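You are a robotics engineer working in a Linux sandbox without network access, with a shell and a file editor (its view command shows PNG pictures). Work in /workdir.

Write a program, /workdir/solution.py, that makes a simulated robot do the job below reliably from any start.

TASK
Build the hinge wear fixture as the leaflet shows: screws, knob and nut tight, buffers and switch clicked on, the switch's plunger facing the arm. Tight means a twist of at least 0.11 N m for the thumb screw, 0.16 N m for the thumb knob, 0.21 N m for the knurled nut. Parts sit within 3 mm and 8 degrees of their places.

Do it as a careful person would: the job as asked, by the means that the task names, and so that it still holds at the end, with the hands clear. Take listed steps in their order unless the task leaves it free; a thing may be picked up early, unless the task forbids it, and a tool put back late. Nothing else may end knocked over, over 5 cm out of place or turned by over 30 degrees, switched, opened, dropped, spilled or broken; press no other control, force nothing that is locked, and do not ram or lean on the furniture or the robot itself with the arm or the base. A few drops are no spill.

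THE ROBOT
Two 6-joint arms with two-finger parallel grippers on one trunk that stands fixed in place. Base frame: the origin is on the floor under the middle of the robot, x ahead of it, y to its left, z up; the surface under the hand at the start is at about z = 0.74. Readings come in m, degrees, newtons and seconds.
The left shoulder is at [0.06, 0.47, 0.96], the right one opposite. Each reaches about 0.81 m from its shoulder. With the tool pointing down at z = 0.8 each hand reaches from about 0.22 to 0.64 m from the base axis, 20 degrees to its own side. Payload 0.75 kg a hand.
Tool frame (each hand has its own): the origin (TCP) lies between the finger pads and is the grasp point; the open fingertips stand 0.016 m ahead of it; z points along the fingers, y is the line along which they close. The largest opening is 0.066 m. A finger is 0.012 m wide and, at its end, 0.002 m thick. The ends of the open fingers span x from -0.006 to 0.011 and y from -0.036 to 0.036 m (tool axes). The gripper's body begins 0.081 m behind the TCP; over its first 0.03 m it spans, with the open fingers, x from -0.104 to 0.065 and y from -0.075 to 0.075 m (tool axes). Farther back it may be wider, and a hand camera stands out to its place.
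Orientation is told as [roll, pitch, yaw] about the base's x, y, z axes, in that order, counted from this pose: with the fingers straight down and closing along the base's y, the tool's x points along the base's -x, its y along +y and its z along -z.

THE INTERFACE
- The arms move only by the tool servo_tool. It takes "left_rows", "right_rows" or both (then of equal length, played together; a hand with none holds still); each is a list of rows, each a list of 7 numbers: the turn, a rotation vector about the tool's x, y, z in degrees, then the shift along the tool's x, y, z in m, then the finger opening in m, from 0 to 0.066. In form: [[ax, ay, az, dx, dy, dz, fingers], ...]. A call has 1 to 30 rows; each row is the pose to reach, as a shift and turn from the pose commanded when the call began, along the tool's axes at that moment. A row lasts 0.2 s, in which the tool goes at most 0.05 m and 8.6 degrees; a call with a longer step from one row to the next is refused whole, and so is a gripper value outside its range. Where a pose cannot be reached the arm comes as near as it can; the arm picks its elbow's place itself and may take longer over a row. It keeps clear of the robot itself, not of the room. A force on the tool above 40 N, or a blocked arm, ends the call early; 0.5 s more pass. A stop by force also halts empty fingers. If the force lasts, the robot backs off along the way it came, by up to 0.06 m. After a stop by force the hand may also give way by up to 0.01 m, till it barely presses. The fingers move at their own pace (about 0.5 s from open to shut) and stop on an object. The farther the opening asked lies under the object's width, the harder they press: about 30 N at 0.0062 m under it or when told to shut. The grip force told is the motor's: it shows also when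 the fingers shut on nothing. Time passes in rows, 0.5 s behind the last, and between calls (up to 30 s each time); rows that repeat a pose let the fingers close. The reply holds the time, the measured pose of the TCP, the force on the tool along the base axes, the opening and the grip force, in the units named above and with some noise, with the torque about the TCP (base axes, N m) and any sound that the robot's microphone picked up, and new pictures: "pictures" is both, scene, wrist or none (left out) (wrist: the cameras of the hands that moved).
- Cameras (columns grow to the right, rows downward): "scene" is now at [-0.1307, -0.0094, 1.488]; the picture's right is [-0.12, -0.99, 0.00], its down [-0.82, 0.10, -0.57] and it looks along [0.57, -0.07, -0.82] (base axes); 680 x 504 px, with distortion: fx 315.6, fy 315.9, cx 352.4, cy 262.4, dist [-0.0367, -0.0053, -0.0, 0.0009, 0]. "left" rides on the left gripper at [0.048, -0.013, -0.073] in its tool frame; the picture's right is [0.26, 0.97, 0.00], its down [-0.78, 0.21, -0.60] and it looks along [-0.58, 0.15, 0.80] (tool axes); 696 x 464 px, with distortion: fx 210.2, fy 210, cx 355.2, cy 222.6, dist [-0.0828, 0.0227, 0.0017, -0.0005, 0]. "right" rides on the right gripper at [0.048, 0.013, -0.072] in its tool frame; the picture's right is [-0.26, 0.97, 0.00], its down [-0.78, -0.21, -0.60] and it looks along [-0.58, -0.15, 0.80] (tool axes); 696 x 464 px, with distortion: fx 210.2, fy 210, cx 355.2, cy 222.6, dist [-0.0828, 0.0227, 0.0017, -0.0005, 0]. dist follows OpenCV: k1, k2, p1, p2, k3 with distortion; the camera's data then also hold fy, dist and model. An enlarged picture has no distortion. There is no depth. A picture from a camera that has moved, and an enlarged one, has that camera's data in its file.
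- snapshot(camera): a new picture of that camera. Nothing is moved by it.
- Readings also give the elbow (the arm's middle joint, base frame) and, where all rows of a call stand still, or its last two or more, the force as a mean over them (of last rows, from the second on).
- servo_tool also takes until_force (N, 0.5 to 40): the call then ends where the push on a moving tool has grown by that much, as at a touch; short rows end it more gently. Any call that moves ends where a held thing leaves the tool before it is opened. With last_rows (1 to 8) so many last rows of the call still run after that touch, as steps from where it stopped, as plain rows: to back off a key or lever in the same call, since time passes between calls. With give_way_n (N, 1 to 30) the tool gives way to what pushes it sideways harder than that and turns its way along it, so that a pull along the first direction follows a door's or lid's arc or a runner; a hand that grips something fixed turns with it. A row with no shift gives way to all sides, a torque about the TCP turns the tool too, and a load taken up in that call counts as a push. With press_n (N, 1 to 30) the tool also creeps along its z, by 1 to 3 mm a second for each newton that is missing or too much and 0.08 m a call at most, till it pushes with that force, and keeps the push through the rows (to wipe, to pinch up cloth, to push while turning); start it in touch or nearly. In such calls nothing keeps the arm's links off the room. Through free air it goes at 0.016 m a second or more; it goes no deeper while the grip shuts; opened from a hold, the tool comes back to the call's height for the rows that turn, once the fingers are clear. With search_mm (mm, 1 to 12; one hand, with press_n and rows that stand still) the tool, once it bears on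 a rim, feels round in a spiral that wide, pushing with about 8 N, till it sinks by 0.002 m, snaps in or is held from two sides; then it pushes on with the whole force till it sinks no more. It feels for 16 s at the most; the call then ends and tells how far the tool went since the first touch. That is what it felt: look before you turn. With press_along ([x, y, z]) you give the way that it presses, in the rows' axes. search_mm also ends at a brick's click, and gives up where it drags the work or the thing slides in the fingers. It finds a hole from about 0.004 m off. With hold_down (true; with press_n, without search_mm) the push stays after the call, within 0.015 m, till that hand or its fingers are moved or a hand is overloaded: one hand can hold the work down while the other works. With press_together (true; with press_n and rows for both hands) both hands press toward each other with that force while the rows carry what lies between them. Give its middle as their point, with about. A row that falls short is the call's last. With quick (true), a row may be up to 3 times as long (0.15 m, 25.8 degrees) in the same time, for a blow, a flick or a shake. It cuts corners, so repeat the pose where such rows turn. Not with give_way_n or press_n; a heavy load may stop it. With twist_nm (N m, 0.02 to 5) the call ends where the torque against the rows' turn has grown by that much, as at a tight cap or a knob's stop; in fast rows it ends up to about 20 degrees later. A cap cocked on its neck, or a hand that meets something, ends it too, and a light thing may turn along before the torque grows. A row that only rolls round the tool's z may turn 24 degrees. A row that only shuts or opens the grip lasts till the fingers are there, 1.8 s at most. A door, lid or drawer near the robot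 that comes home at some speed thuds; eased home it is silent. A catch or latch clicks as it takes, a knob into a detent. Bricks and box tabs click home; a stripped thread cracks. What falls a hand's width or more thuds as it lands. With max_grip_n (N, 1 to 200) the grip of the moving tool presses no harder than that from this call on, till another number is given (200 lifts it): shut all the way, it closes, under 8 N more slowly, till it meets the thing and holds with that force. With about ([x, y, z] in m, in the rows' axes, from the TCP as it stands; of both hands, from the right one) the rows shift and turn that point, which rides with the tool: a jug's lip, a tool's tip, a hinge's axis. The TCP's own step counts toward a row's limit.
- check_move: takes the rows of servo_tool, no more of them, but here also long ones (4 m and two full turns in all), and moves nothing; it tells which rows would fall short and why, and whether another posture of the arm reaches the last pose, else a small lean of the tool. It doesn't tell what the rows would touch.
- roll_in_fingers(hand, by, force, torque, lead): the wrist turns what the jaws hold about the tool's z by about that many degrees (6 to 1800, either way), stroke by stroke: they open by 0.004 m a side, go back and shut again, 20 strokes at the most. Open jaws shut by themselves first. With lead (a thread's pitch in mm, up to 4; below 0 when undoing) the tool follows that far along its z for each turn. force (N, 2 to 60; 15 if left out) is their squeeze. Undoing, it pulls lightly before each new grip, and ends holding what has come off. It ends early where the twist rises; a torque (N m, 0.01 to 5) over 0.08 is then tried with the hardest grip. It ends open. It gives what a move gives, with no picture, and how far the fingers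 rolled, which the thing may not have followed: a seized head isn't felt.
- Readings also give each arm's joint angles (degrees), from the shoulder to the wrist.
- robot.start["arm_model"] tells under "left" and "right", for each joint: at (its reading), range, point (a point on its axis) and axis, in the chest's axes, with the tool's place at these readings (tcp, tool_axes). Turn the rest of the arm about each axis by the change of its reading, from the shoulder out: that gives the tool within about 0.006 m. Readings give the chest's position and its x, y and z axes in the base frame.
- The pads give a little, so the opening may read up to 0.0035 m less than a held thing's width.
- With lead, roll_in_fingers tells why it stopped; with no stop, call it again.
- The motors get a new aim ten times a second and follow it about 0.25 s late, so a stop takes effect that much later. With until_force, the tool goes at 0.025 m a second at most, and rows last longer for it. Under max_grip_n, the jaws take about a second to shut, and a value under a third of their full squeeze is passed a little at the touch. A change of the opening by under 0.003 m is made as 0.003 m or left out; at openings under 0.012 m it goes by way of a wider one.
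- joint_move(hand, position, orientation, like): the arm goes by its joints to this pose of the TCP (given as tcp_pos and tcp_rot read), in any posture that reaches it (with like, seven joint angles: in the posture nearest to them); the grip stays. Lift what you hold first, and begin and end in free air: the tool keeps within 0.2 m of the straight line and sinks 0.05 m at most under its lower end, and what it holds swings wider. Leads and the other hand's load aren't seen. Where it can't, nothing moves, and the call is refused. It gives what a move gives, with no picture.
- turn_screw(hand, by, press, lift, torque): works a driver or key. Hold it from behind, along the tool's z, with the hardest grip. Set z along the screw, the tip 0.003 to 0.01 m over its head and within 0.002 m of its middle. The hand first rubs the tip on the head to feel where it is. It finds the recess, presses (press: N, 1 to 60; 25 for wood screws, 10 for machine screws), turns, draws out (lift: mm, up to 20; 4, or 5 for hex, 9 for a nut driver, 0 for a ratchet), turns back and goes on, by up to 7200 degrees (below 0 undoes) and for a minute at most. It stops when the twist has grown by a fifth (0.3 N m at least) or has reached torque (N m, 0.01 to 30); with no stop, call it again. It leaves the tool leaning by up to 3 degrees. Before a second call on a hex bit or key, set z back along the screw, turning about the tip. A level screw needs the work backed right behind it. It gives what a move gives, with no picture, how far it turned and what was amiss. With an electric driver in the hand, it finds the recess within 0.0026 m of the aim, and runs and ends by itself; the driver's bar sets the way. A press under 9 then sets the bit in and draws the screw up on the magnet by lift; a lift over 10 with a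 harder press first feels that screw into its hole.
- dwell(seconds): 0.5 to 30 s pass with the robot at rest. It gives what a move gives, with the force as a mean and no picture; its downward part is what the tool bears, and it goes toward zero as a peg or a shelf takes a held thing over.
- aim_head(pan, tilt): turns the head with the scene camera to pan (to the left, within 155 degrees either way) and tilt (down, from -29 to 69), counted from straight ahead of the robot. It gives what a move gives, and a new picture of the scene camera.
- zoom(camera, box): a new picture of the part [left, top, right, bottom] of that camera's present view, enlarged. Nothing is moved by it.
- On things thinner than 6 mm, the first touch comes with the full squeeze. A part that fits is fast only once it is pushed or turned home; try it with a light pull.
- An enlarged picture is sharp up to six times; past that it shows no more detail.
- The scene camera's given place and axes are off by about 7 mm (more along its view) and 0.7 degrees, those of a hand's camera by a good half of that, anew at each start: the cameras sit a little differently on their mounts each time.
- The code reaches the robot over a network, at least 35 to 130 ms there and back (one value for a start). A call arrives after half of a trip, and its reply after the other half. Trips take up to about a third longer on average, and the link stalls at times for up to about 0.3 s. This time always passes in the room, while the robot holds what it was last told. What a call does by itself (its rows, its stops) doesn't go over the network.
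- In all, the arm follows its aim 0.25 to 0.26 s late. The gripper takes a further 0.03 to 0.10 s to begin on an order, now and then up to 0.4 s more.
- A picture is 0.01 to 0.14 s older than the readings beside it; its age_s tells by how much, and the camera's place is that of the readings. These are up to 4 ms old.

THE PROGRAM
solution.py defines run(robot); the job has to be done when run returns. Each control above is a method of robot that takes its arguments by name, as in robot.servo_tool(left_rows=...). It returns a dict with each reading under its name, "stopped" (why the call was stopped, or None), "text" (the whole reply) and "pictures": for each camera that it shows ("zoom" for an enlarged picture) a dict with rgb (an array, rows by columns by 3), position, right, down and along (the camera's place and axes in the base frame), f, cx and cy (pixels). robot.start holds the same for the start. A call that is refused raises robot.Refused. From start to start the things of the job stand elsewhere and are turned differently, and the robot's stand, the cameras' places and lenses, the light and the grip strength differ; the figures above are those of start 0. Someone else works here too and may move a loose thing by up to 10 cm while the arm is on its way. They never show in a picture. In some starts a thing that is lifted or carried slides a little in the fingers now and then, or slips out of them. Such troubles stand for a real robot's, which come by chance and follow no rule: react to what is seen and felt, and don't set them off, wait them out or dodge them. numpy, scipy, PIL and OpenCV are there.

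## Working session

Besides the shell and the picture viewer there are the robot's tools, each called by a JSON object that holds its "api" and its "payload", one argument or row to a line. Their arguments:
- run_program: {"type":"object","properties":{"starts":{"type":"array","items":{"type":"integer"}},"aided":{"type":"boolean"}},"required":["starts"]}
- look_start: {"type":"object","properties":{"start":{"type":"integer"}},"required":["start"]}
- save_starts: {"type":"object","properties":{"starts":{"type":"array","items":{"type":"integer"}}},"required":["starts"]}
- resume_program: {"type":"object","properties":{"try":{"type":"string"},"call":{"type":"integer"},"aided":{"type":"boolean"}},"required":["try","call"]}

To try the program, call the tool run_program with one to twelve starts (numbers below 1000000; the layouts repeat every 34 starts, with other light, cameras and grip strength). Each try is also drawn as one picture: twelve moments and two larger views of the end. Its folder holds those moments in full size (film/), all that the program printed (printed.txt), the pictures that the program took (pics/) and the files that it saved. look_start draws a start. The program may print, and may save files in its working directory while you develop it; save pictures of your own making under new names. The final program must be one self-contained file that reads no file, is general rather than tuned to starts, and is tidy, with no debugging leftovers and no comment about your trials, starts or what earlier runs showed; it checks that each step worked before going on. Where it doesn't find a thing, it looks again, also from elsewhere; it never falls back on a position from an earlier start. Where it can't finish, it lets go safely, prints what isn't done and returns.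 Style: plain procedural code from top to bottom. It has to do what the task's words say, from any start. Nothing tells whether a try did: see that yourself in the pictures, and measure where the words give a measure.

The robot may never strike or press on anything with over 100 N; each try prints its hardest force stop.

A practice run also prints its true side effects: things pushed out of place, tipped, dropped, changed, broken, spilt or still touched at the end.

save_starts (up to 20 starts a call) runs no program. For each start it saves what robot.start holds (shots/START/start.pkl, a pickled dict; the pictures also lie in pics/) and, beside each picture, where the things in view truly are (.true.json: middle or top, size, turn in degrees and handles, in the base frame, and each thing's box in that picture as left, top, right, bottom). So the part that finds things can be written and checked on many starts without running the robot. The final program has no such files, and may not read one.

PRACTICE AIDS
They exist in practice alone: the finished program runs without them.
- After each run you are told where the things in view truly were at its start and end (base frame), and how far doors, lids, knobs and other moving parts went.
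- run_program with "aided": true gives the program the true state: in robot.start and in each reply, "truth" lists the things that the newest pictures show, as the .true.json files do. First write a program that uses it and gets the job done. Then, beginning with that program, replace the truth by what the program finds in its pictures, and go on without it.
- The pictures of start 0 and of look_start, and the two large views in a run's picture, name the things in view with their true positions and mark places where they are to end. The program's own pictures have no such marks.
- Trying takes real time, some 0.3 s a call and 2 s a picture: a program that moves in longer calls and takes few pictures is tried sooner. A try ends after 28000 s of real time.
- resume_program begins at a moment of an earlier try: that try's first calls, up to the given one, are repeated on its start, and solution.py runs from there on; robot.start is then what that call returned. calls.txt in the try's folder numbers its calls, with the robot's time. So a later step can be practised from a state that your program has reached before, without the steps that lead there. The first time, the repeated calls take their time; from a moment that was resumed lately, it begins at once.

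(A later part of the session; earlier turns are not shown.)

```bash
cd /workdir; cat src/p8_handle.py; ls src; cat src/x12.py src/x13.py
```

```text
# ------------------------------------------------------------------------------------- handling

def centre(thing):
    return moved(thing.T, thing.middle)


def tidied(thing, T):
    """The pose with an even thing's top up, a nearly upright one upright, and a round one's y axis level."""
    if thing.even and lean(T) > 90:
        T = T @ upside_down(thing)
    if min(lean(T), 180 - lean(T)) < 6:
        middle = moved(T, thing.middle)
        T = shift(*middle) @ aligning(T[:3, 2], np.array([0, 0, np.sign(T[2, 2])])) @ shift(*-middle) @ T
    elif thing.round:
        T = T @ turn("z", heading(T[2, :2]))
    return T


def move_fixture(T):
    change = T @ inverse(state.fixture.T)
    for thing in placed():
        if thing is state.fixture or thing.base:
            thing.T = change @ thing.T


def in_the_way(*left_out):
    """What may hide a thing from a camera, apart from the things left out."""
    return [(thing.shape, thing.T, 1.0) for thing in placed(*left_out)] \
        + [(arm.held.shape, true_tool(hand) @ arm.grip, 1.5) for hand, arm in state.arms.items() if arm.held]


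def pixels_per_mm(view, point):
    return view.f / length(point - view.T[:3, 3])


def spot(hand, thing, slack):
    """Finds a thing within slack of its place in the hand's camera, and tells how it has moved."""
    view = hand_view(hand, moved(thing.T, thing.cloud), 2 * slack + 4)
    view.blockers += in_the_way(thing)
    old, before = thing.T, centre(thing)

    def attempt(T, tip):
        middle = moved(T, thing.middle)
        return fit(view, thing.shape, T, freedom(middle, (tip, tip, 6), (slack, slack, 2)),
                   int(1.4 * slack * pixels_per_mm(view, middle)), (8, 6, 4, 3, 2, 1.5, 1))

    found = attempt(old, 0.5 if abs(wrapped(4 * lean(old))) < 12 else 5)
    others = thing.guesses[1:6] if found.support < (0.9 if thing.round else 0.75) else []
    if found.support < 0.7 and thing.round and not thing.base:
        turns = attitudes(thing)[0]
        others += [shift(*before) @ R @ shift(*-thing.middle) for R in turns[::len(turns) // 40 | 1]]
    elif found.support < 0.7 and not thing.base:
        pivot = thing.solids[0].middle
        rolls, pitches = grid(range(-24, 25, 12), range(-20, 21, 10))
        others += list(old @ shift(*pivot) @ turn("x", rolls) @ turn("y", pitches) @ shift(*-pivot))
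    for T in others:
        other = attempt(T, 8)
        found = other if other.support > found.support + 0.05 else found
    show("spot " + thing.name, view, found) #D
    if found.support < (0.45 if thing.base else 0.6):
        raise Trouble(f"the {thing.name} is not where it was")
    new = tidied(thing, found.T)
    axis = new[:3, 2] * (-1 if thing.even and new[:3, 2] @ old[:3, 2] < 0 else 1)
    swing = aligning(old[:3, 2], axis) if thing.round else pose((new @ inverse(old))[:3, :3], (0, 0, 0))
    change = shift(*moved(new, thing.middle)) @ swing @ shift(*-before)
    thing.T, thing.guesses = change @ old, []
    say("spot", centre(thing) - before, to_twist(swing)[:3], "at", centre(thing), lean(thing.T).round()) #D
    return change


def slide(hand, T, speed=0.3):
    """Moves along a straight line to the tool pose."""
    start = true_tool(hand)
    twist = to_twist(inverse(start) @ T)
    shares = np.linspace(0, 1, int(length(twist[3:]) / 12 + length(twist[:3]) / 8) + 2)[1:]
    goals = joints_for(hand, np.array([start @ from_twist(twist * share) for share in shares]))
    if np.isnan(goals).any():
        raise Trouble("a place is out of reach")
    travel(hand, goals, speed)


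def lower(hand, T):
    """Slides slowly to the tool pose, or as far as it goes."""
    with suppress(Blocked):
        slide(hand, T, 0.1)


def miss(hand, T):
    """How far the held thing's foot, else the pads' middle, is from where the tool pose would have it."""
    point = state.arms[hand].grip[:3, 3] if state.arms[hand].held else PAD
    return moved(true_tool(hand), point) - moved(T, point)


def settle(hand, T, tolerance, sag=0):
    """Comes down on the tool pose, again and again with a better aim, till it is met. Gives that aim."""
    aim = shift(z=sag) @ T
    for attempt in range(5):
        if attempt:
            aim = shift(*np.clip(miss(hand, T), -3, 3) * [-0.5, -0.5, -0.4]) @ aim
            slide(hand, shift(z=7) @ aim, 0.2)
        slide(hand, aim, 0.1)
        say("settle", miss(hand, T)) #D
        if length(miss(hand, T) / [1, 1, 3]) < tolerance:
            break
    return aim


def lift(hand):
    """Rises straight up till the fingers and what they hold are clear."""
    arm, tool = state.arms[hand], true_tool(hand)
    map_room(arm.held)
    heights = np.arange(25, 101, 5)
    tools = shift(z=heights) @ tool
    clear = (hand_room(hand, tools) > 14) & (gripper_room(tools, FULL_OPENING) > 8)
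    rise = heights[np.argmax(clear | (heights == 100))] + 12
    while rise > 0 and not joints_for(hand, shift(z=rise) @ tool)[2] > 18:
        rise -= 5
    slide(hand, shift(z=rise) @ tool)


def grips(hand, width):
    """Whether the fingers have shut on something that wide."""
    return abs(state.arms[hand].gap - width + 1.5) < 3.5


def check_hold(hand):
    """Measures how the held thing sits in the fingers."""
    arm = state.arms[hand]
    thing, tool = arm.held, true_tool(hand)
    if not grips(hand, arm.width):
        raise Trouble(f"the {thing.name} is not in the fingers")
    T = tool @ arm.grip
    view = hand_view(hand, moved(T, thing.cloud), 12)
    pad = moved(tool, PAD)

    def attempt(pivot, slack):
        errors = np.vstack([freedom(pad, (0.5, slack, 1), (slack, 0.4, slack), tool),
                            freedom(pad, (0, 0, 5 * (arm.width == PIN_WIDTH)), 0, T)])
        start = tool @ shift(*PAD) @ turn("y", pivot) @ shift(*-PAD) @ arm.grip
        return fit(view, thing.shape, start, errors, int(2 * slack * pixels_per_mm(view, pad)), (6, 4, 3, 2, 1.5, 1))

    found = attempt(0, 1.5)
    if found.support < 0.85:
        slipped = best_fit([attempt(pivot, 5) for pivot in (0, -10, 10, -22, 22)])
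        say("  slipped?", round(found.support, 2), round(slipped.support, 2)) #D
        found = slipped if slipped.support > found.support + 0.08 else found
    show("hold " + thing.name, view, found) #D
    if found.support < 0.25:
        raise Trouble(f"the {thing.name} sits badly in the fingers")
    say("hold", "gap", round(arm.gap, 1), "turn", to_twist(inverse(tool) @ found.T @ inverse(arm.grip))[:3], "shift", moved(inverse(tool) @ found.T, thing.grips[0].point) - moved(arm.grip, thing.grips[0].point)) #D
    arm.grip = inverse(tool) @ found.T


def pick(hand, thing, tool, width):
    """Takes the thing up with the tool pose, unless it turns out to lie otherwise than was thought."""
    arm, between_pads = state.arms[hand], moved(inverse(thing.T) @ tool, PAD)
    above = max(45, moved(thing.T, thing.cloud)[:, 2].max() - tool[2, 3] + 30)
    map_room(thing)
    arm.opening = roomiest(shift(z=22) @ tool, width, FULL_OPENING)
    bring_over(hand, shift(z=above) @ tool)
    thing.sought_at.append(centre(thing))
    change = spot(hand, thing, 12)
    if length(to_twist(change)[:3]) > 10:
        thing.sought_at.pop()
        thing.T = tidied(thing, thing.T)
        return False
    map_room(thing)
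    tool = change @ tool
    slide(hand, shift(z=26) @ tool)
    tool = spot(hand, thing, 3) @ tool
    arm.opening = roomiest(tool, width, 17)
    slide(hand, shift(z=18) @ tool, 0.1)
    settle(hand, tool, 1.4)
    if miss(hand, tool)[2] > 9:
        raise Trouble(f"the fingers do not get round the {thing.name}")
    if miss(hand, tool)[2] > 3.5:
        relax(hand)
    grip = inverse(true_tool(hand)) @ thing.T
    arm.grip = shift(y=-moved(grip, between_pads)[1]) @ grip
    arm.held, arm.width, arm.taken_at, thing.T, thing.base = thing, width, tool, None, None
    set_opening(hand, 0)
    if grips(hand, width):
        lift(hand)
    check_hold(hand)
    return True


def holding_pose(hand, place, planned):
    """The tool pose near the planned one that brings the held thing to the place."""
    arm = state.arms[hand]
    tools = place @ turn("z", np.arange(360.0) if arm.held.round else [0]) @ inverse(arm.grip)
    return tools[length(to_twist(inverse(planned) @ tools)[:, :3], axis=1).argmin()]


def let_go(hand):
    arm = state.arms[hand]
    thing, arm.held = arm.held, None
    thing.T = tidied(thing, true_tool(hand) @ arm.grip)
    set_opening(hand, arm.width + 7)
    lift(hand)


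def touch_down(hand, tool):
    """Lowers the hand to the tool pose or, if that comes first, till it meets something."""
    slide(hand, shift(z=12) @ tool)
    for height in (6, 2, -2):
        lower(hand, shift(z=height) @ tool)
        if miss(hand, tool)[2] > height + 3:
            break
    say("touch down", miss(hand, tool)) #D


def put_down(hand, place, planned):
    thing = state.arms[hand].held
    bring_over(hand, shift(z=40) @ planned)
    check_hold(hand)
    touch_down(hand, holding_pose(hand, place, planned))
    let_go(hand)
    thing.T = shift(z=place[2, 3] - thing.T[2, 3]) @ thing.T


def fetch(thing, seat, aside=False):
    """Gets the thing into a hand in a way that suits the seat; with aside, onto a free place of the table."""
    for _ in range(7):
        look_for(thing)
        move = route(thing, seat, aside)
        if pick(move.hand, thing, move.pick, move.width):
            thing.sought_at = []
            if thing.even and lean(move.place) > 135:
                state.arms[move.hand].grip = state.arms[move.hand].grip @ upside_down(thing)
            if not move.final:
                put_down(move.hand, move.place, move.put)
            if move.final or aside:
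                return move
    raise Trouble(f"the {thing.name} does not come to lie well")


def sight_fixture(hand, target):
    """Measures where the fixture lies from the hand as it stands, most closely at the target, which moves with it."""
    fixture = state.fixture
    view = hand_view(hand, target + np.array(box(-80, 80, -80, 80, 20 - target[2], 10)), 0)
    view.blockers += in_the_way(fixture)
    errors = freedom(target, (0.3, 0.3, 1), (2, 2, 2))
    found = fit(view, fixture.shape, fixture.T, errors, 20, (5, 3, 2, 1.5, 1))
    others = []
    if found.support < 0.99:
        starts = shift(*np.vstack([circle(4.5, 0)[::4], circle(9, 0)[::4]]).T) @ fixture.T
        others += [fit(view, fixture.shape, T, errors, 0, (5, 3, 2, 1)) for T in starts]
    if found.support < 0.75:
        others.append(fit(view, fixture.shape, fixture.T, freedom(target, (0.3, 0.3, 4), (8, 8, 2)), 50, WIDE[3:]))
    for other in others:
        found = other if other.strength > found.strength + 0.015 + 1 / (other.count + 1) else found
    show("seat fixture", view, found) #D
    if found.count < 20:
        return target
    if found.support < 0.5:
        raise Trouble("the fixture is not where it was")
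    say("fixture", moved(found.T @ inverse(fixture.T), target) - target, to_twist(found.T @ inverse(fixture.T))[:3]) #D
    target = moved(found.T @ inverse(fixture.T), target)
    move_fixture(found.T)
    return target


def sight_base(hand, base, target):
    """Measures the fixture, and then more closely the part of it that takes the next one."""
    target = sight_fixture(hand, target)
    view = hand_view(hand, target + np.array(box(-22, 22, -22, 22, -15, 5)), 0)
    view.blockers += in_the_way(base)
    start = base.T
    if base.base:
        start = seat_of(base) @ turn("z", heading((inverse(seat_of(base)) @ base.T)[:3, 0]))
    errors = np.vstack([freedom(start[:3, 3], (0, 0, base.name == "door arm"), 0), freedom(target, 0, (0.7, 0.7, 1.2))])
    found = fit(view, base.shape, start, errors, 0, (12, 8, 6) * bool(base.base) + (4, 3, 2, 1.5, 1))
    show("seat " + base.name, view, found) #D
    say("base", moved(found.T @ inverse(start), target) - target, "strain", round(getattr(found, "strain", 0), 1)) #D
    sound = found.support > 0.5 and found.strain < 3.5
    if base.base:
        base.T = found.T if sound else start
    elif sound:
        move_fixture(found.T)


def viewing_pose(hand, entry, target):
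    """A tool pose over the entry from which the camera looks down on the target past the held thing."""
    arm = state.arms[hand]
    bearing, distance, height = grid(np.radians(range(0, 360, 30)), range(0, 71, 10), (14, 40, 70))
    tools = shift(distance * np.cos(bearing), distance * np.sin(bearing), height) @ entry
    costs = np.minimum(posture_costs(hand, tools, 10) + crowding(gripper_room(tools, arm.gap)), 99)
    cameras = tools @ arm.mount
    sights = target - cameras[:, :3, 3]
    costs += distance / 10 + height / 25 + np.maximum(angle_between(sights, np.array([0, 0, -1.0])) - 48, 0) / 3
    costs += np.maximum(angle_between(sights, cameras[:, :3, 2]) - 35, 0)
    fingers = finger_shape(arm.gap) + finger_roots(arm.gap)
    around = target + np.vstack([circle(7, 0)[::2], circle(35, -10)[::2]])
    for k, tool in enumerate(tools):
        eye, points = arm.mount[:3, 3], moved(inverse(tool), around)
        to_thing = inverse(arm.grip)
        costs[k] += 20 * np.mean(hidden(fingers, eye, points, 1)
                                 | hidden(arm.held.shape, moved(to_thing, eye), moved(to_thing, points), 1))
    say("lookout", distance[costs.argmin()], height[costs.argmin()], "from vertical", angle_between(sights, np.array([0, 0, -1.0]))[costs.argmin()].round(), "cost", costs.min().round(1)) #D
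    return tools[costs.argmin()]
build.py
debug.py
dry.py
e1.py
e2.py
e3.py
ed.py
fix2.py
fix3.py
fix4.py
fix5.py
fix6.py
fx.py
j1.py
j2.py
lay.py
lib.py
off.py
p1_geom.py
p2_shapes.py
p3_fit.py
p4_arm.py
p5_calib.py
p6_plan.py
p7_survey.py
p8_handle.py
p9_job.py
replay.py
sv0.py
sv1.py
sv2.py
sv3.py
svc.py
t.py
t2.py
tv.py
x0.py
x1.py
x10.py
x11.py
x12.py
x13.py
x2.py
x3.py
x4.py
x5.py
x6.py
x7.py
x8.py
x9.py
def experiment(robot):
    whole(robot)
def experiment(robot):
    th = resume(robot, "034_start7", 716)
    th["bush"].T = seat_of(th["bush"]) @ shift(z=4.3)
    for name in list(STEPS)[6:10]:
        persist(mount, state.things[name]); checkpoint("mounted " + name)
```

```bash
cd /workdir; cat src/debug.py src/build.py vw.py cl.py; python cl.py 040_start37 370 700 'settle|stroke|   at' | head -120
```

```text
import pickle, time, sys
from PIL import Image
np.set_printoptions(precision=2, suppress=True, linewidth=220)
LOG = []
TEXT = []
VIEWS = {}
T0 = time.time()
state.shown = 0
def say(*a):
    TEXT.append(f"[{getattr(state,'calls',0)}|{time.time()-T0:.0f}s] " + " ".join(str(x) for x in a))
def log(kind, *a):
    if kind == "send":
        r = a[2]
        LOG.append((kind, a[0], a[1], {k: v for k, v in r.items() if k not in ("pictures", "text")}))
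        if r["stopped"]: say("STOPPED", r["stopped"])
        for l in r["text"].split("\n"):
            if not l.startswith(("time", "left_", "right_", "left joints", "right joints", "chest", "head pan", "stop")): say("TEXT", l[:200])
def drawn(view, *founds):
    im = view.rgb.copy()
    for found in founds:
        if found is not None and found.count:
            for u, w in zip(project(view, found.edges.points), found.weights):
                cv2.circle(im, tuple(int(a) for a in u * 16), 14, (0, 255, 0) if w > 0.5 else (255, 0, 0), -1, cv2.LINE_AA, 4)
    return im
def show(name, view, *founds):
    im = drawn(view, *founds)
    text = f"{getattr(state,'calls',0)} {name} " + " ".join(f"{f.support:.2f}/{f.count}" for f in founds if f is not None)
    cv2.putText(im, text, (4, 20), 0, 0.7, (255, 0, 255), 2)
    state.shown += 1
    VIEWS[state.shown] = cv2.imencode(".jpg", im[..., ::-1], [1, 85])[1]
    say("view", state.shown, text)
    LOG.append(("view", name, state.calls, view.T, view.f, view.centre, [f and f.T for f in founds], {h: (a.q, a.gap) for h, a in state.arms.items()}))
class Counted:
    def __init__(self, robot):
        self.robot, self.start, self.Refused = robot, robot.start, robot.Refused
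        state.calls = getattr(state, "calls", 0)
    def __getattr__(self, name):
        def call(**k):
            r = getattr(self.robot, name)(**k)
            state.calls += 1
            if "truth" in r and r["truth"]: state.truth = r["truth"]
            return r
        return call
def checkpoint(name):
    keep = {k: v for k, v in vars(state).items() if k not in ("robot", "reply", "raw", "room", "report", "truth")}
    keep["surroundings"] = cv2.imencode(".png", np.uint16(state.surroundings))[1]; keep["spare"] = cv2.imencode(".png", np.uint8(np.minimum(state.spare, 99)))[1]
    keep["arms"] = {h: Record(**{**vars(a), "lens": Record(rgb=np.zeros(a.lens.rgb.shape[:2] + (0,)), f=a.lens.f, centre=a.lens.centre, T=a.lens.T)}) for h, a in state.arms.items()}
    pickle.dump(keep, open(f"ck_{state.calls}.pkl", "wb"))
    say("checkpoint", name, state.calls)
    if name.startswith("mounted") and getattr(state, "truth", None): say("truth", [(t["name"][:12], [round(1000 * z - 740) for z in t["foot_top_z"]], round(1000 * t["centre"][2] - 740), t["tilt"]) for t in state.truth if t["foot_top_z"][0] > 0.77])
    dump()
def restore(robot, path):
    vars(state).update(pickle.load(open(path, "rb")))
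    state.robot = robot; state.setbacks = 0; state.chance = getattr(state, "chance", np.random.default_rng(0))
    state.surroundings = np.float32(cv2.imdecode(state.surroundings, -1)); state.spare = np.float32(cv2.imdecode(state.spare, -1))
    if "left_tcp_pos" in robot.start: take_readings(robot.start)
def dump():
    pickle.dump(VIEWS, open("views.pkl", "wb"))
    pickle.dump(LOG, open("log.pkl", "wb")); open("say.txt", "w").write("\n".join(TEXT) + "\n")
def truth_pose(name, k=0):
    t = [t for t in state.truth if t["name"] == name][k]
    return shift(t["centre"][0] * 1000, t["centre"][1] * 1000, t["foot_top_z"][0] * 1000 - 740) @ turn("z", t["yaw"])


NAMES = {"hinge fixture": "fixture", "pin bracket": "bracket", "thrust bearing": "bearing", "flanged bush": "bush", "spacer sleeve": "sleeve",
         "black load disc": "black disc", "silver load disc": "silver disc", "gold load disc": "gold disc", "thumb knob": "knob", "knurled nut": "nut", "count switch": "switch"}
def truth_things(truth):
    out = {}
    for t in truth:
        name = NAMES.get(t["name"], t["name"])
        if name == "thumb screw": name = "second screw" if "first screw" in out else "first screw"
        if name not in state.things: continue
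        th = state.things[name]
        T = shift(t["centre"][0] * 1000, t["centre"][1] * 1000, t["centre"][2] * 1000 - 740) @ turn("z", t["yaw"]) @ turn("y", t["tilt"]) @ shift(*-th.middle)
        if t["tilt"] == 0: T[2, 3] = t["foot_top_z"][0] * 1000 - 740
        out[name] = T
    return out
def scene_look(name, point, half=120):
    p = state.robot.snapshot(camera="scene")["pictures"]["scene"] if not hasattr(state, "scene") else None
    if p: state.scene = make_view(p["rgb"], told_pose(p), p["f"], (p["cx"], p["cy"]))
    c = project(state.scene, np.array(point, float)); r = half * pixels_per_mm(state.scene, point)
    show(name, zoomed("scene", [c[0] - r, c[1] - r * .74, c[0] + r, c[1] + r * .74]))
def tell(r):
    say("  ->", r["stopped"], "|", " / ".join(l for l in r["text"].split("\n") if not any(k in l for k in ("_tcp", "angles", "elbow", "chest", "head pan")) and not l.startswith(state.quiet))[:700])
    return r
state.quiet = "right"
def resume(robot, run, call):
    import glob
    restore(robot, glob.glob(f"/workdir/runs/{run}{'' if '_' in run else '_*'}/ck_{call}.pkl")[0]); state.shown = 0
    fresh = make_things()
    for n, t in state.things.items():
        for k, v in vars(fresh[n]).items():
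            if k not in ("T", "base", "guesses", "fast"): setattr(t, k, v)
    return state.things
def show_table(v):
    im = v.rgb.copy()
    for t in placed():
        M = inverse(v.T) @ t.T
        for u in project(v, moved(t.T, outline(t.shape, inverse(M)[:3, 3], 3 / v.f)[0])): cv2.circle(im, tuple(int(a) for a in u * 16), 10, (255, 0, 0) if t.name != 'sleeve' else (0, 255, 255), -1, cv2.LINE_AA, 4)
    state.shown += 1
    VIEWS[state.shown] = cv2.imencode(".jpg", im[..., ::-1], [1, 88])[1]
    R = dict(state.report)
    say("view", state.shown, "table; missing", [t.name for t in state.things.values() if t.T is None], "weak", [(t.name, R[t.name][0, 0].round(2)) for t in placed() if not t.base and t.name in R and len(R[t.name]) and R[t.name][0, 0] < 1.3], "odd", [(t.name, round(float(lean(t.T))), round(float(t.T[2, 3]))) for t in placed() if not t.base and (abs(lean(t.T) - 90 * (not t.stands)) > 5)])
import sys, glob, re, os
os.chdir('/workdir/src')
final = len(sys.argv) > 1 and sys.argv[1] == 'final'
files = sorted(glob.glob('p[0-9]*.py'))
text = ''.join(open(f).read() for f in files)
if final:
    text = ''.join(re.sub(r'#F ', '', l) for l in text.splitlines(True) if not l.rstrip().endswith('#D'))
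    open('/workdir/solution.py', 'w').write(text.rstrip() + '\n')
else:
    text += '\n\n' + open('debug.py').read()
    open('/workdir/src/lib.py', 'w').write(text)
    if len(sys.argv) > 1:
        text = text.replace('def run(robot):', 'def whole(robot):') + open(sys.argv[1]).read() + '''

def run(robot):
    try:
        experiment(Counted(robot))
    except Exception:
        import traceback; say(traceback.format_exc()); print(traceback.format_exc()[-600:])
    finally:
        say("end"); dump()
'''
        open('/workdir/solution.py', 'w').write(text)
import sys,pickle,cv2,numpy as np,glob
# vw.py rundir cols scale ids(1-5,7)
d=glob.glob('/workdir/runs/'+sys.argv[1]+'*')[-1]; V=pickle.load(open(d+'/views.pkl','rb')); cols=int(sys.argv[2]); sc=float(sys.argv[3]); ids=[]
for a in sys.argv[4].split(','):
    b=[int(x) for x in a.split('-')]; ids+=range(b[0],b[-1]+1)
ims=[]
for i in ids:
    if i not in V: continue
    m=cv2.resize(cv2.imdecode(V[i],1),None,fx=sc,fy=sc,interpolation=cv2.INTER_AREA); cv2.putText(m,str(i),(3,m.shape[0]-5),0,0.6,(0,255,255),2); ims.append(m)
w=max(m.shape[1] for m in ims);h=max(m.shape[0] for m in ims); W=np.zeros((h*((len(ims)+cols-1)//cols),w*cols,3),np.uint8)
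for i,m in enumerate(ims): W[i//cols*h:i//cols*h+m.shape[0],i%cols*w:i%cols*w+m.shape[1]]=m
cv2.imwrite('/tmp/m.png',W)
"""cl.py RUN from to [skip-regex] : compact log between calls"""
import sys,re
run,a,b=sys.argv[1],int(sys.argv[2]),int(sys.argv[3]); skip=sys.argv[4] if len(sys.argv)>4 else 'zzz'
out=[]
for l in open(f'/workdir/runs/{run}/say.txt'):
    m=re.match(r'\[(\d+)\|\d+s\] (.*)',l)
    if not m or not a<=int(m[1])<=b or re.search(skip+'|truth|TEXT',m[2]): continue
    t=re.sub(r'-?\d+\.\d*(e-?\d+)?',lambda x:('%.2f'%float(x[0]) if 0<float(x[0])<1 and '/' in m[2] else '%.1f'%float(x[0])).rstrip('0').rstrip('.').replace('-0','0',1) if abs(float(x[0]))<0.05 else ('%.2f' if '/' in m[2] or 'stroke' in m[2] or 'snug' in m[2] else '%.1f')%float(x[0]),m[2])
    t=re.sub(r'view (\d+) \d+',r'v\1',re.sub(r'\s+',' ',t)).replace('[ ','[').replace(' ]',']').replace('checkpoint','ck').replace('np.float64','').strip()
    out.append(t[:130])
print(' | '.join(out))
v59 spot second screw 0.73/253 | spot [0.5 0.6 0.1] [0 -0.2 2.9] at [332.5 198.5 10.1] 90.0 | v60 spot second screw 0.70/220 | spot [0.2 -0.1 0] [0 0.1 0] at [332.7 198.4 10.1] 90.0 | slipped? 0.6 0.6 | v61 hold second screw 0.62/137 | hold gap 17.7 turn [0 0.6 -0.1] shift [0.2 0 0] | ck fetched second screw 381 | lookout 70 40 from vertical 39.0 cost 12.7 | slipped? 0.6 0.6 | v62 hold second screw 0.57/136 | hold gap 17.5 turn [-0.1 -0.5 -0.1] shift [0.5 0 0.4] | v63 seat fixture 0.99/144 | fixture [-0.1 0.2 0.8] [0.2 -0.1 -0.1] | v64 seat bracket 0.90/247 | base [-0.9 -0.4 0.1] strain 1.4 | down 7 [0.1 0 7.9] [-4.0, 12.1, 4.5] | down 1.5 [-0.2 -0.1 2.8] [-4.7, 11.1, 4.4] | ck on second screw 393 | v65 seat fixture 1.00/275 | fixture [0 -0.1 0] [0 0 0] | v66 check second screw 0.65/132 | check second screw [0.2 0.2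 0 -0.3 1.3 -2.2] | ck put second screw 398 | tighten left -25 60 | v67 spot second screw 0.62/154 | spot [1.2 0.2 -1.9] [0.1 -0.1 0] at [388.7 87.1 45.8] 0 | SETBACK the second screw turns without getting tight | ck setback 654 | view 68 table; missing [] weak [('second buffer', (1.2))] odd [] | goal [0 0 -90.0 400.0 -30.0 0] 0.2 now [0 0 -91.6 404.8 -36.6 0] 0.9 | v69 seat fixture 1.00/300 | fixture [-0.2 0.2 0.5] [0 0 -0.1] | v70 check second screw 0.36/171 | check second screw [1.3 -0.3 0.1 0.1 2.0 4.7] | v71 seat fixture 1.00/299 | fixture [0 0 -0.2] [0 0 0] | v72 check second screw 0.37/174 | check second screw [0.8 -0.6 0.1 0 1.5 5.6] | v73 seat fixture 1.00/327 | fixture [0 0 0.1] [0.1 0 0] | v74 check second screw 0.50/138 | check second screw [0.1 0.2 0 0 2.2 -1.3] | tighten left -25 60 | v75 spot second screw 0.61/154 | spot [2.5 0.1 -1.7] [-0.1 0 0] at [389.9 87.0 45.8] 0
```

```bash
cd /workdir; python vw.py 040_start37 3 0.75 59,61,62,64,66,67,70,72,74
```

```text
(no output)
```

View /tmp/m.png

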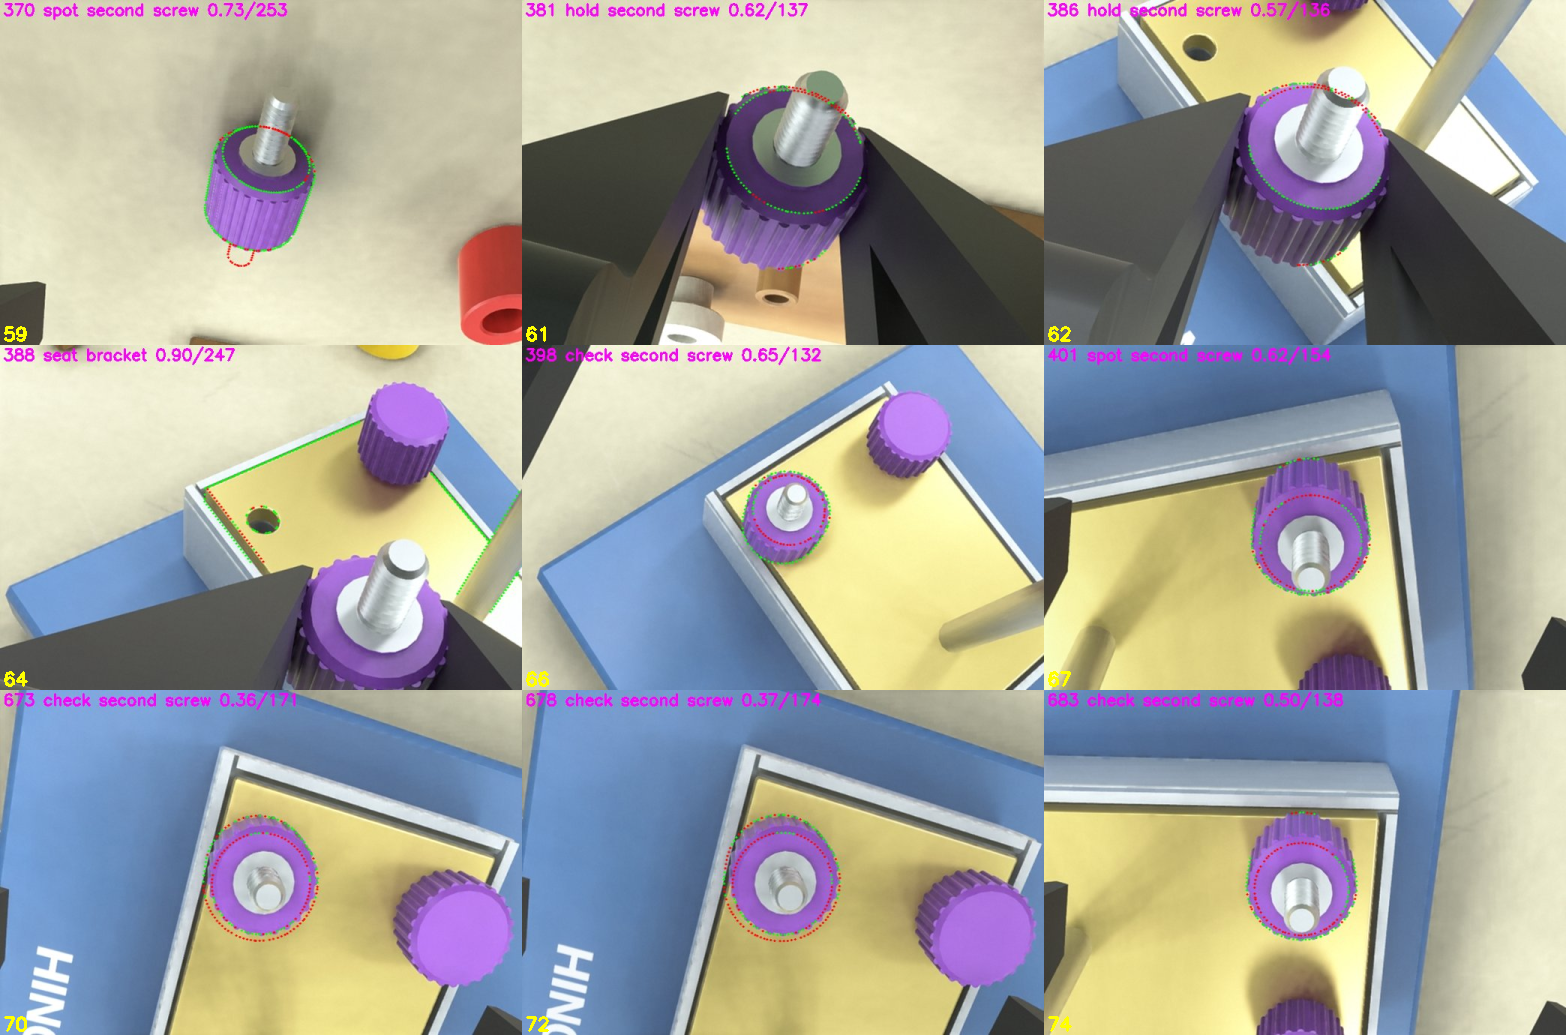

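```bash
cd /workdir; python cl.py 040_start38 1370 1640 'settle|stroke|   at' | head -c 7000; echo; echo; python cl.py 040_start50 1090 1300 'settle|stroke|   at' | head -c 6000
```

```text
slipped? 0.8 0.8 | v203 hold second buffer 0.82/187 | hold gap 21.0 turn [0.2 0 0.1] shift [0.2 0.1 0.1] | slipped? 0.8 0.8 | v204 hold second buffer 0.81/186 | hold gap 21.0 turn [0 -0.1 0.1] shift [0 0 0] | touch down [-0.1 -0.3 -0.9] | route second buffer left final tilt 30.0 30.0 grip [0 0 11.0] costs [0.7 1.3 0] | v205 spot second buffer 0.96/232 | spot [-0.7 1.6 -0.3] [0 0 0] at [359.2 -138.7 10.5] 0 | v206 spot second buffer 0.97/223 | spot [-0.1 -0.1 -0.1] [0 0 0] at [359.1 -138.8 10.4] 0 | v207 hold second buffer 1.00/122 | hold gap 21.0 turn [0 0.1 0] shift [0.2 0 0] | ck fetched second buffer 1396 | lookout 0 40 from vertical 39.0 cost 1.6 | v208 hold second buffer 0.99/125 | hold gap 21.0 turn [-0.1 -0.1 0] shift [0.1 0 -0.1] | v209 seat fixture 0.92/295 | fixture [-0.5 -1.1 -1.8] [0.1 0.2 -0.2] | v210 seat fixture 0.64/472 | base [-1.1 -1.1 -1.3] strain 2.4 | down 6.8 [2.0 -0.9 15.3] [5.5, -1.4, 11.0] | down 10.4 [-1.4 1.3 15.2] [-4.9, 3.8, 8.6] | down 10.2 [1.0 -1.4 15.3] [-8.6, 4.4, 8.3] | down 10.3 [1.5 -0.6 15.2] [-9.1, 4.9, 8.8] | down 10.2 [-3.7 1.8 15.4] [-3.2, 3.4, 7.9] | down 10.4 [1.4 -2.4 15.2] [2.1, 0.2, 6.9] | down 10.2 [-0.6 1.7 15.3] [-7.5, 3.4, 8.6] | down 10.3 [-0.7 -1.5 15.2] [-6.6, 2.8, 7.0] | down 10.2 [2.9 -0.5 14.9] [-7.6, 3.5, 7.5] | lookout 0 40 from vertical 39.0 cost 1.6 | v211 hold second buffer 1.00/122 | hold gap 21.0 turn [0 0.5 -0.1] shift [-0.1 0 -0.1] | v212 seat fixture 0.91/324 | fixture [0.3 0.8 0.4] [0.1 0.4 0.1] | v213 seat fixture 0.72/477 | base [-0.6 -0.2 -0.6] strain 1.1 | down 6.8 [0 -0.2 15.6] [-4.3, 3.2, 14.3] | down 10.6 [2.0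 0.9 11.7] [2.4, -0.7, 3.3] | down 2.6 [1.7 1.2 5.0] [-2.2, 3.2, 5.9] | down -2.5 [2.1 1.0 4.7] [-8.8, 5.0, 11.7] | down -0.3 [1.8 0.9 4.9] [-3.2, 3.7, 9.7] | down -0.1 [1.7 1.0 4.8] [4.9, -0.9, 8.2] | down -0.2 [1.1 1.2 4.8] [-2.3, 2.4, 9.9] | down -0.2 [1.1 1.2 5.1] [-5.6, 4.7, 8.9] | down 0.1 [1.0 1.0 4.7] [-0.2, 3.3, 8.4] | down -0.3 [1.1 1.0 4.7] [8.1, -0.7, 10.5] | down -0.3 [1.0 0.8 4.5] [10.8, 0.9, 13.4] | down -0.5 [1.0 1.4 4.7] [4.1, 1.7, 7.8] | lookout 0 40 from vertical 40.0 cost 1.6 | v214 hold second buffer 1.00/122 | hold gap 21.0 turn [0 0.3 0] shift [0 0 0] | v215 seat fixture 0.93/304 | fixture [-0.4 0.5 0.4] [0.1 0.1 0.1] | v216 seat fixture 0.70/474 | base [-0.8 -0.3 -0.7] strain 1.3 | down 6.8 [-0.1 0.1 15.9] [-5.3, 3.1, 14.0] | down 10.9 [0.8 -0.5 16.0] [-0.8, 1.7, 9.9] | down 11.0 [1.8 1.3 11.9] [3.7, -1.1, 3.8] | down 3.0 [1.9 1.5 5.2] [3.8, -0.9, 6.0] | down -2.5 [2.3 0.9 5.0] [-2.7, 2.4, 11.0] | down 0 [1.8 1.2 5.2] [-1.3, 1.5, 7.9] | down 0.2 [2.3 0.9 5.3] [0.1, 1.4, 8.7] | down 0.3 [1.8 1.1 5.1] [4.8, -0.3, 8.0] | down 0.1 [1.6 1.1 5.4] [5.2, -0.2, 7.5] | down 0.4 [1.3 1.7 5.5] [-0.7, 1.1, 6.3] | down 0.5 [0.2 1.9 5.3] [-5.0, 4.2, 6.8] | down 0.3 [0.5 1.5 5.0] [1.8, 2.7, 8.2] | down 0 [0.5 1.5 5.0] [6.6, 0.3, 8.3] | lookout 0 40 from vertical 40.0 cost 1.6 | v217 hold second buffer 1.00/119 | hold gap 21.0 turn [-0.1 0.4 0] shift [0 0 0] | v218 seat fixture 0.88/344 | fixture [-1.1 0.9 0.8] [-0.1 0.1 0.4] | v219 seat fixture 0.70/471 | base [0.8 0.1 -1.2] strain 1.5 | down 6.8 [0.6 0.7 8.7] [3.2, 0, 3.3] | down -1.2 [1.1 0.3 5.6] [-8.2, 5.4, 10.0] | down 0.6 [0.7 0.5 5.4] [-8.3, 5.0, 8.9] | down 0.4 [0.8 0.6 5.5] [-8.0, 4.7, 8.3] | down 0.5 [0.5 0.3 5.7] [0.2, 1.2, 7.9] | down 0.7 [0.5 0.4 5.6] [2.5, 0.8, 9.2] | down 0.6 [0.5 0.7 5.5] [-1.7, 2.5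, 9.7] | down 0.5 [0.8 0.5 5.6] [4.1, 0.3, 9.0] | down 0.6 [0.6 0.5 5.8] [-2.9, 2.6, 8.8] | down 0.8 [0.3 1.1 5.6] [-5.1, 3.8, 9.2] | SETBACK the second buffer does not go on | ck setback 1512 | touch down [0.6 -2.1 -0.2] | view 220 table; missing [] weak [] odd [] | goal [0 0 90.0 400.0 60.0 0] 0 now [0 0 92.0 403.8 64.3 0] 0.2 | route second buffer left final tilt 30.0 30.0 grip [0 0 11.0] costs [1.5 1.3 0] | v221 spot second buffer 0.95/237 | spot [0.1 0.6 -0.3] [0 0 0] at [359.3 -140.4 10.5] 0 | v222 spot second buffer 0.98/221 | spot [-0.4 0 0] [0 0 0] at [359.0 -140.5 10.5] 0 | v223 hold second buffer 0.99/141 | hold gap 21.1 turn [0 0 0.1] shift [-0.3 0.1 0.1] | ck fetched second buffer 1547 | lookout 0 40 from vertical 39.0 cost 1.6 | v224 hold second buffer 1.00/144 | hold gap 21.1 turn [0.1 0 0] shift [0.1 0 -0.1] | v225 seat fixture 0.95/198 | fixture [0.4 0.5 0.5] [0 0.1 0] | v226 seat fixture 0.76/366 | base [0.2 -0.8 -0.1] strain 1.2 | down 6.8 [-0.5 0.3 6.6] [-2.6, 1.2, 2.7] | down -1.2 [0.3 0.1 1.6] [3.6, -0.1, 8.4] | ck on second buffer 1559 | v227 seat fixture 0.93/201 | fixture [-0.3 0.7 0] [0.1 0 0] | v228 check second buffer 0.93/196 | check second buffer [-0.1 0.1 -0.2 -0.1 0.4 1.7] | ck put second buffer 1564 | v229 spot second buffer 0.86/194 | spot [0 -0.4 1.7] [-0.1 -0.2 0] at [449.6 194.0 68.2] 0 | press 4 [0.6 -0.7 1.3] [5.3, -4.2, 9.2] False | press 8 [0.3 -0.2 1.4] [-1.2, 0.3, 12.0] False | press 12 [0 -0.4 1.2] [0.4, -0.6, 16.1] False | press 16 [0.2 -0.5 0.2] [6.7, -6.2, 17.7] True | v230 seat fixture 1.00/112 | fixture [0.1 -0.2 -0.2] [0 0 0.1] | v231 check second buffer 0.85/181 | check second buffer [0 0 0 0.2 0.1 0.9] | ck mounted second buffer 1587 | end


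down 12.7 [1.5 1.5 17.5] [1.1, 6.2, 8.3] | lookout 0 40 from vertical 52.0 cost 3.1 | v165 hold nut 0.86/174 | hold gap 26.9 turn [0.3 0.6 -1.1] shift [-0.2 -0.1 0.4] | v166 seat fixture 0.88/8 | v167 seat door arm 0.78/73 | base [0.2 -0.8 -1.3] strain 1.5 | down 12 [0.7 0.6 18.0] [-0.1, 1.3, 7.5] | down 13.0 [-0.5 0.4 18.2] [-0.6, 1.0, 6.8] | down 13.2 [0.6 0.2 17.9] [-2.0, -3.2, 6.3] | down 12.9 [0.3 2.3 18.0] [0.8, 4.2, 7.8] | down 13.0 [-1.4 -1.8 18.3] [-3.6, -6.4, 6.2] | down 13.3 [2.5 0.8 18.0] [2.2, 9.4, 9.8] | down 13.0 [-1.9 0.2 18.3] [0.3, 0.8, 7.0] | down 13.3 [1.0 -2.3 18.1] [-0.8, 1.9, 4.9] | down 13.1 [2.2 2.8 18.0] [-0.7, 2.6, 6.4] | lookout 0 40 from vertical 53.0 cost 3.2 | slipped? 0.8 0.8 | v168 hold nut 0.83/175 | hold gap 26.9 turn [0.1 0.4 0] shift [-0.1 0 0] | v169 seat fixture 0.42/12 | v170 seat door arm 0.81/75 | base [0.1 -0.8 -1.1] strain 1.5 | down 12 [1.0 1.0 17.7] [-3.1, -4.7, 7.7] | down 12.7 [-1.1 0.2 17.8] [1.1, 4.1, 6.5] | down 12.8 [0.9 2.2 17.8] [-3.6, -4.6, 8.2] | down 12.8 [-1.2 -1.0 17.8] [-2.5, -4.5, 8.6] | down 12.8 [1.3 -1.2 17.7] [-2.4, -3.8, 6.5] | down 12.7 [2.1 3.6 17.7] [2.0, 5.6, 7.5] | down 12.7 [-3.6 -1.2 17.9] [-3.8, -7.9, 7.5] | down 12.9 [2.6 -0.9 17.6] [0.5, 4.8, 7.9] | down 12.6 [-2.3 4.3 17.8] [-2.2, -4.3, 6.7] | lookout 0 40 from vertical 53.0 cost 3.3 | slipped? 0.8 0.8 | v171 hold nut 0.84/176 | hold gap 26.9 turn [0.1 0.3 -0.1] shift [-0.1 0 0.1] | v172 seat fixture 0.40/15 | v173 seat door arm 0.82/71 | base [0.7 -0.6 -1.3] strain 1.4 | down 12 [1.5 0.3 18.1] [0.1, 2.6, 8.6] | down 13.1 [-0.4 0.1 17.9] [-5.5, -12.1, 8.2] | down 12.9 [1.6 1.4 18.0] [-0.7, 3.3, 7.0] | down 13.0 [-1.2 -0.4 18.1] [-2.5, -3.6, 7.5] | down 13.1 [0.7 -1.6 17.9] [-5.0, -8.1, 8.3] | down 12.9 [1.2 2.2 18.2] [-5.6, -9.8, 7.1] | down 13.2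 [-2.7 -2.0 18.1] [-2.7, -3.5, 8.8] | down 13.2 [3.2 -0.4 18.1] [-1.0, 0.4, 8.0] | down 13.2 [-2.1 4.3 17.9] [-0.4, 1.3, 6.2] | SETBACK the nut does not go on | ck setback 1182 | touch down [0.2 0 0] | view 174 table; missing [] weak [] odd [] | goal [0 0 -90.0 400.0 30.0 0] 0 now [0 0 -92.2 400.3 37.0 0] 0.1 | route nut right final tilt 50.0 50.0 grip [0 0 12.0] costs [2.6 1.9 0] | v175 spot nut 0.92/393 | spot [1.1 -0.1 -0.8] [0 0 0] at [626.8 -30.2 7.2] 0 | v176 spot nut 0.84/339 | spot [-1.1 -0.1 0.5] [0 0 0] at [625.7 -30.4 7.8] 0 | v177 hold nut 0.88/153 | hold gap 26.9 turn [0 -1.6 0] shift [0.9 0.4 -0.4] | ck fetched nut 1212 | lookout 0 40 from vertical 51.0 cost 2.9 | slipped? 0.8 0.8 | v178 hold nut 0.84/159 | hold gap 26.9 turn [0.1 0 -0.1] shift [0.1 0.2 -0.2] | v179 seat fixture 0.94/34 | fixture [0 0.5 -0.4] [-0.1 -0.1 0.7] | v180 seat door arm 0.70/103 | base [0.6 0.6 2.3] strain 3.2 | down 12 [0.5 0.4 14.6] [-0.1, 3.6, 6.5] | down 4 [2.1 1.3 14.6] [-2.0, 0, 12.6] | down 9.6 [-2.2 -0.4 8.9] [-0.1, -1.5, 3.8] | down 3.5 [-2.0 -0.3 5.1] [-4.3, -3.7, 5.5] | ck on nut 1228 | v181 seat fixture 1.00/34 | fixture [-1.0 -0.7 -0.8] [-0.1 0.1 0.1] | v182 check nut 0.91/283 | check nut [-0.2 -0.1 0.2 0.4 -0.1 5.5] | ck put nut 1233 | tighten right -150 150 | v183 spot nut 0.88/326 | spot [0.1 -0.8 -0.4] [0.1 0 0] at [397.5 -48.6 125.9] 0 | STOPPED stopped in row 9 (right hand): the torque grew by the amount asked; the commanded pose is now the measured one | snug [0 0.30] 26.30 [0.26, -0.10, 0.31] | snug [0 0.23 0.30] 26.20 [0.11, 0, 0.35] | v184 seat fixture 0.97/430 | fixture [0.7 0.4 1.0] [0.1 0.1 -0.7] | v185 check nut 0.85/266 | check nut [-1.6 -0.3 0.1 1.5 -2.5 -3.8] | ck mounted nut 1297 | route switch right [604.3 -242.5 0] tilt 30.0 30.0 grip [0 2.0 19.0] costs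 [0.6 0.6 12.3] | v186 spot switch 0.99/174 | spot [0.5 0 -1.4] [0 0 0.7] at [638.2 -173.6 12.1] 0
```

```bash
cd /workdir; python vw.py 040_start38 3 0.7 209,210,218,219,225,226; cp /tmp/m.png /tmp/m1.png; python vw.py 040_start50 3 0.7 166,167,169,179,184,185; python - <<'E'
import cv2,numpy as np
cv2.imwrite('/tmp/m.png',np.vstack([cv2.imread('/tmp/m1.png'),cv2.imread('/tmp/m.png')]))
E
```

```text
(no output)
```

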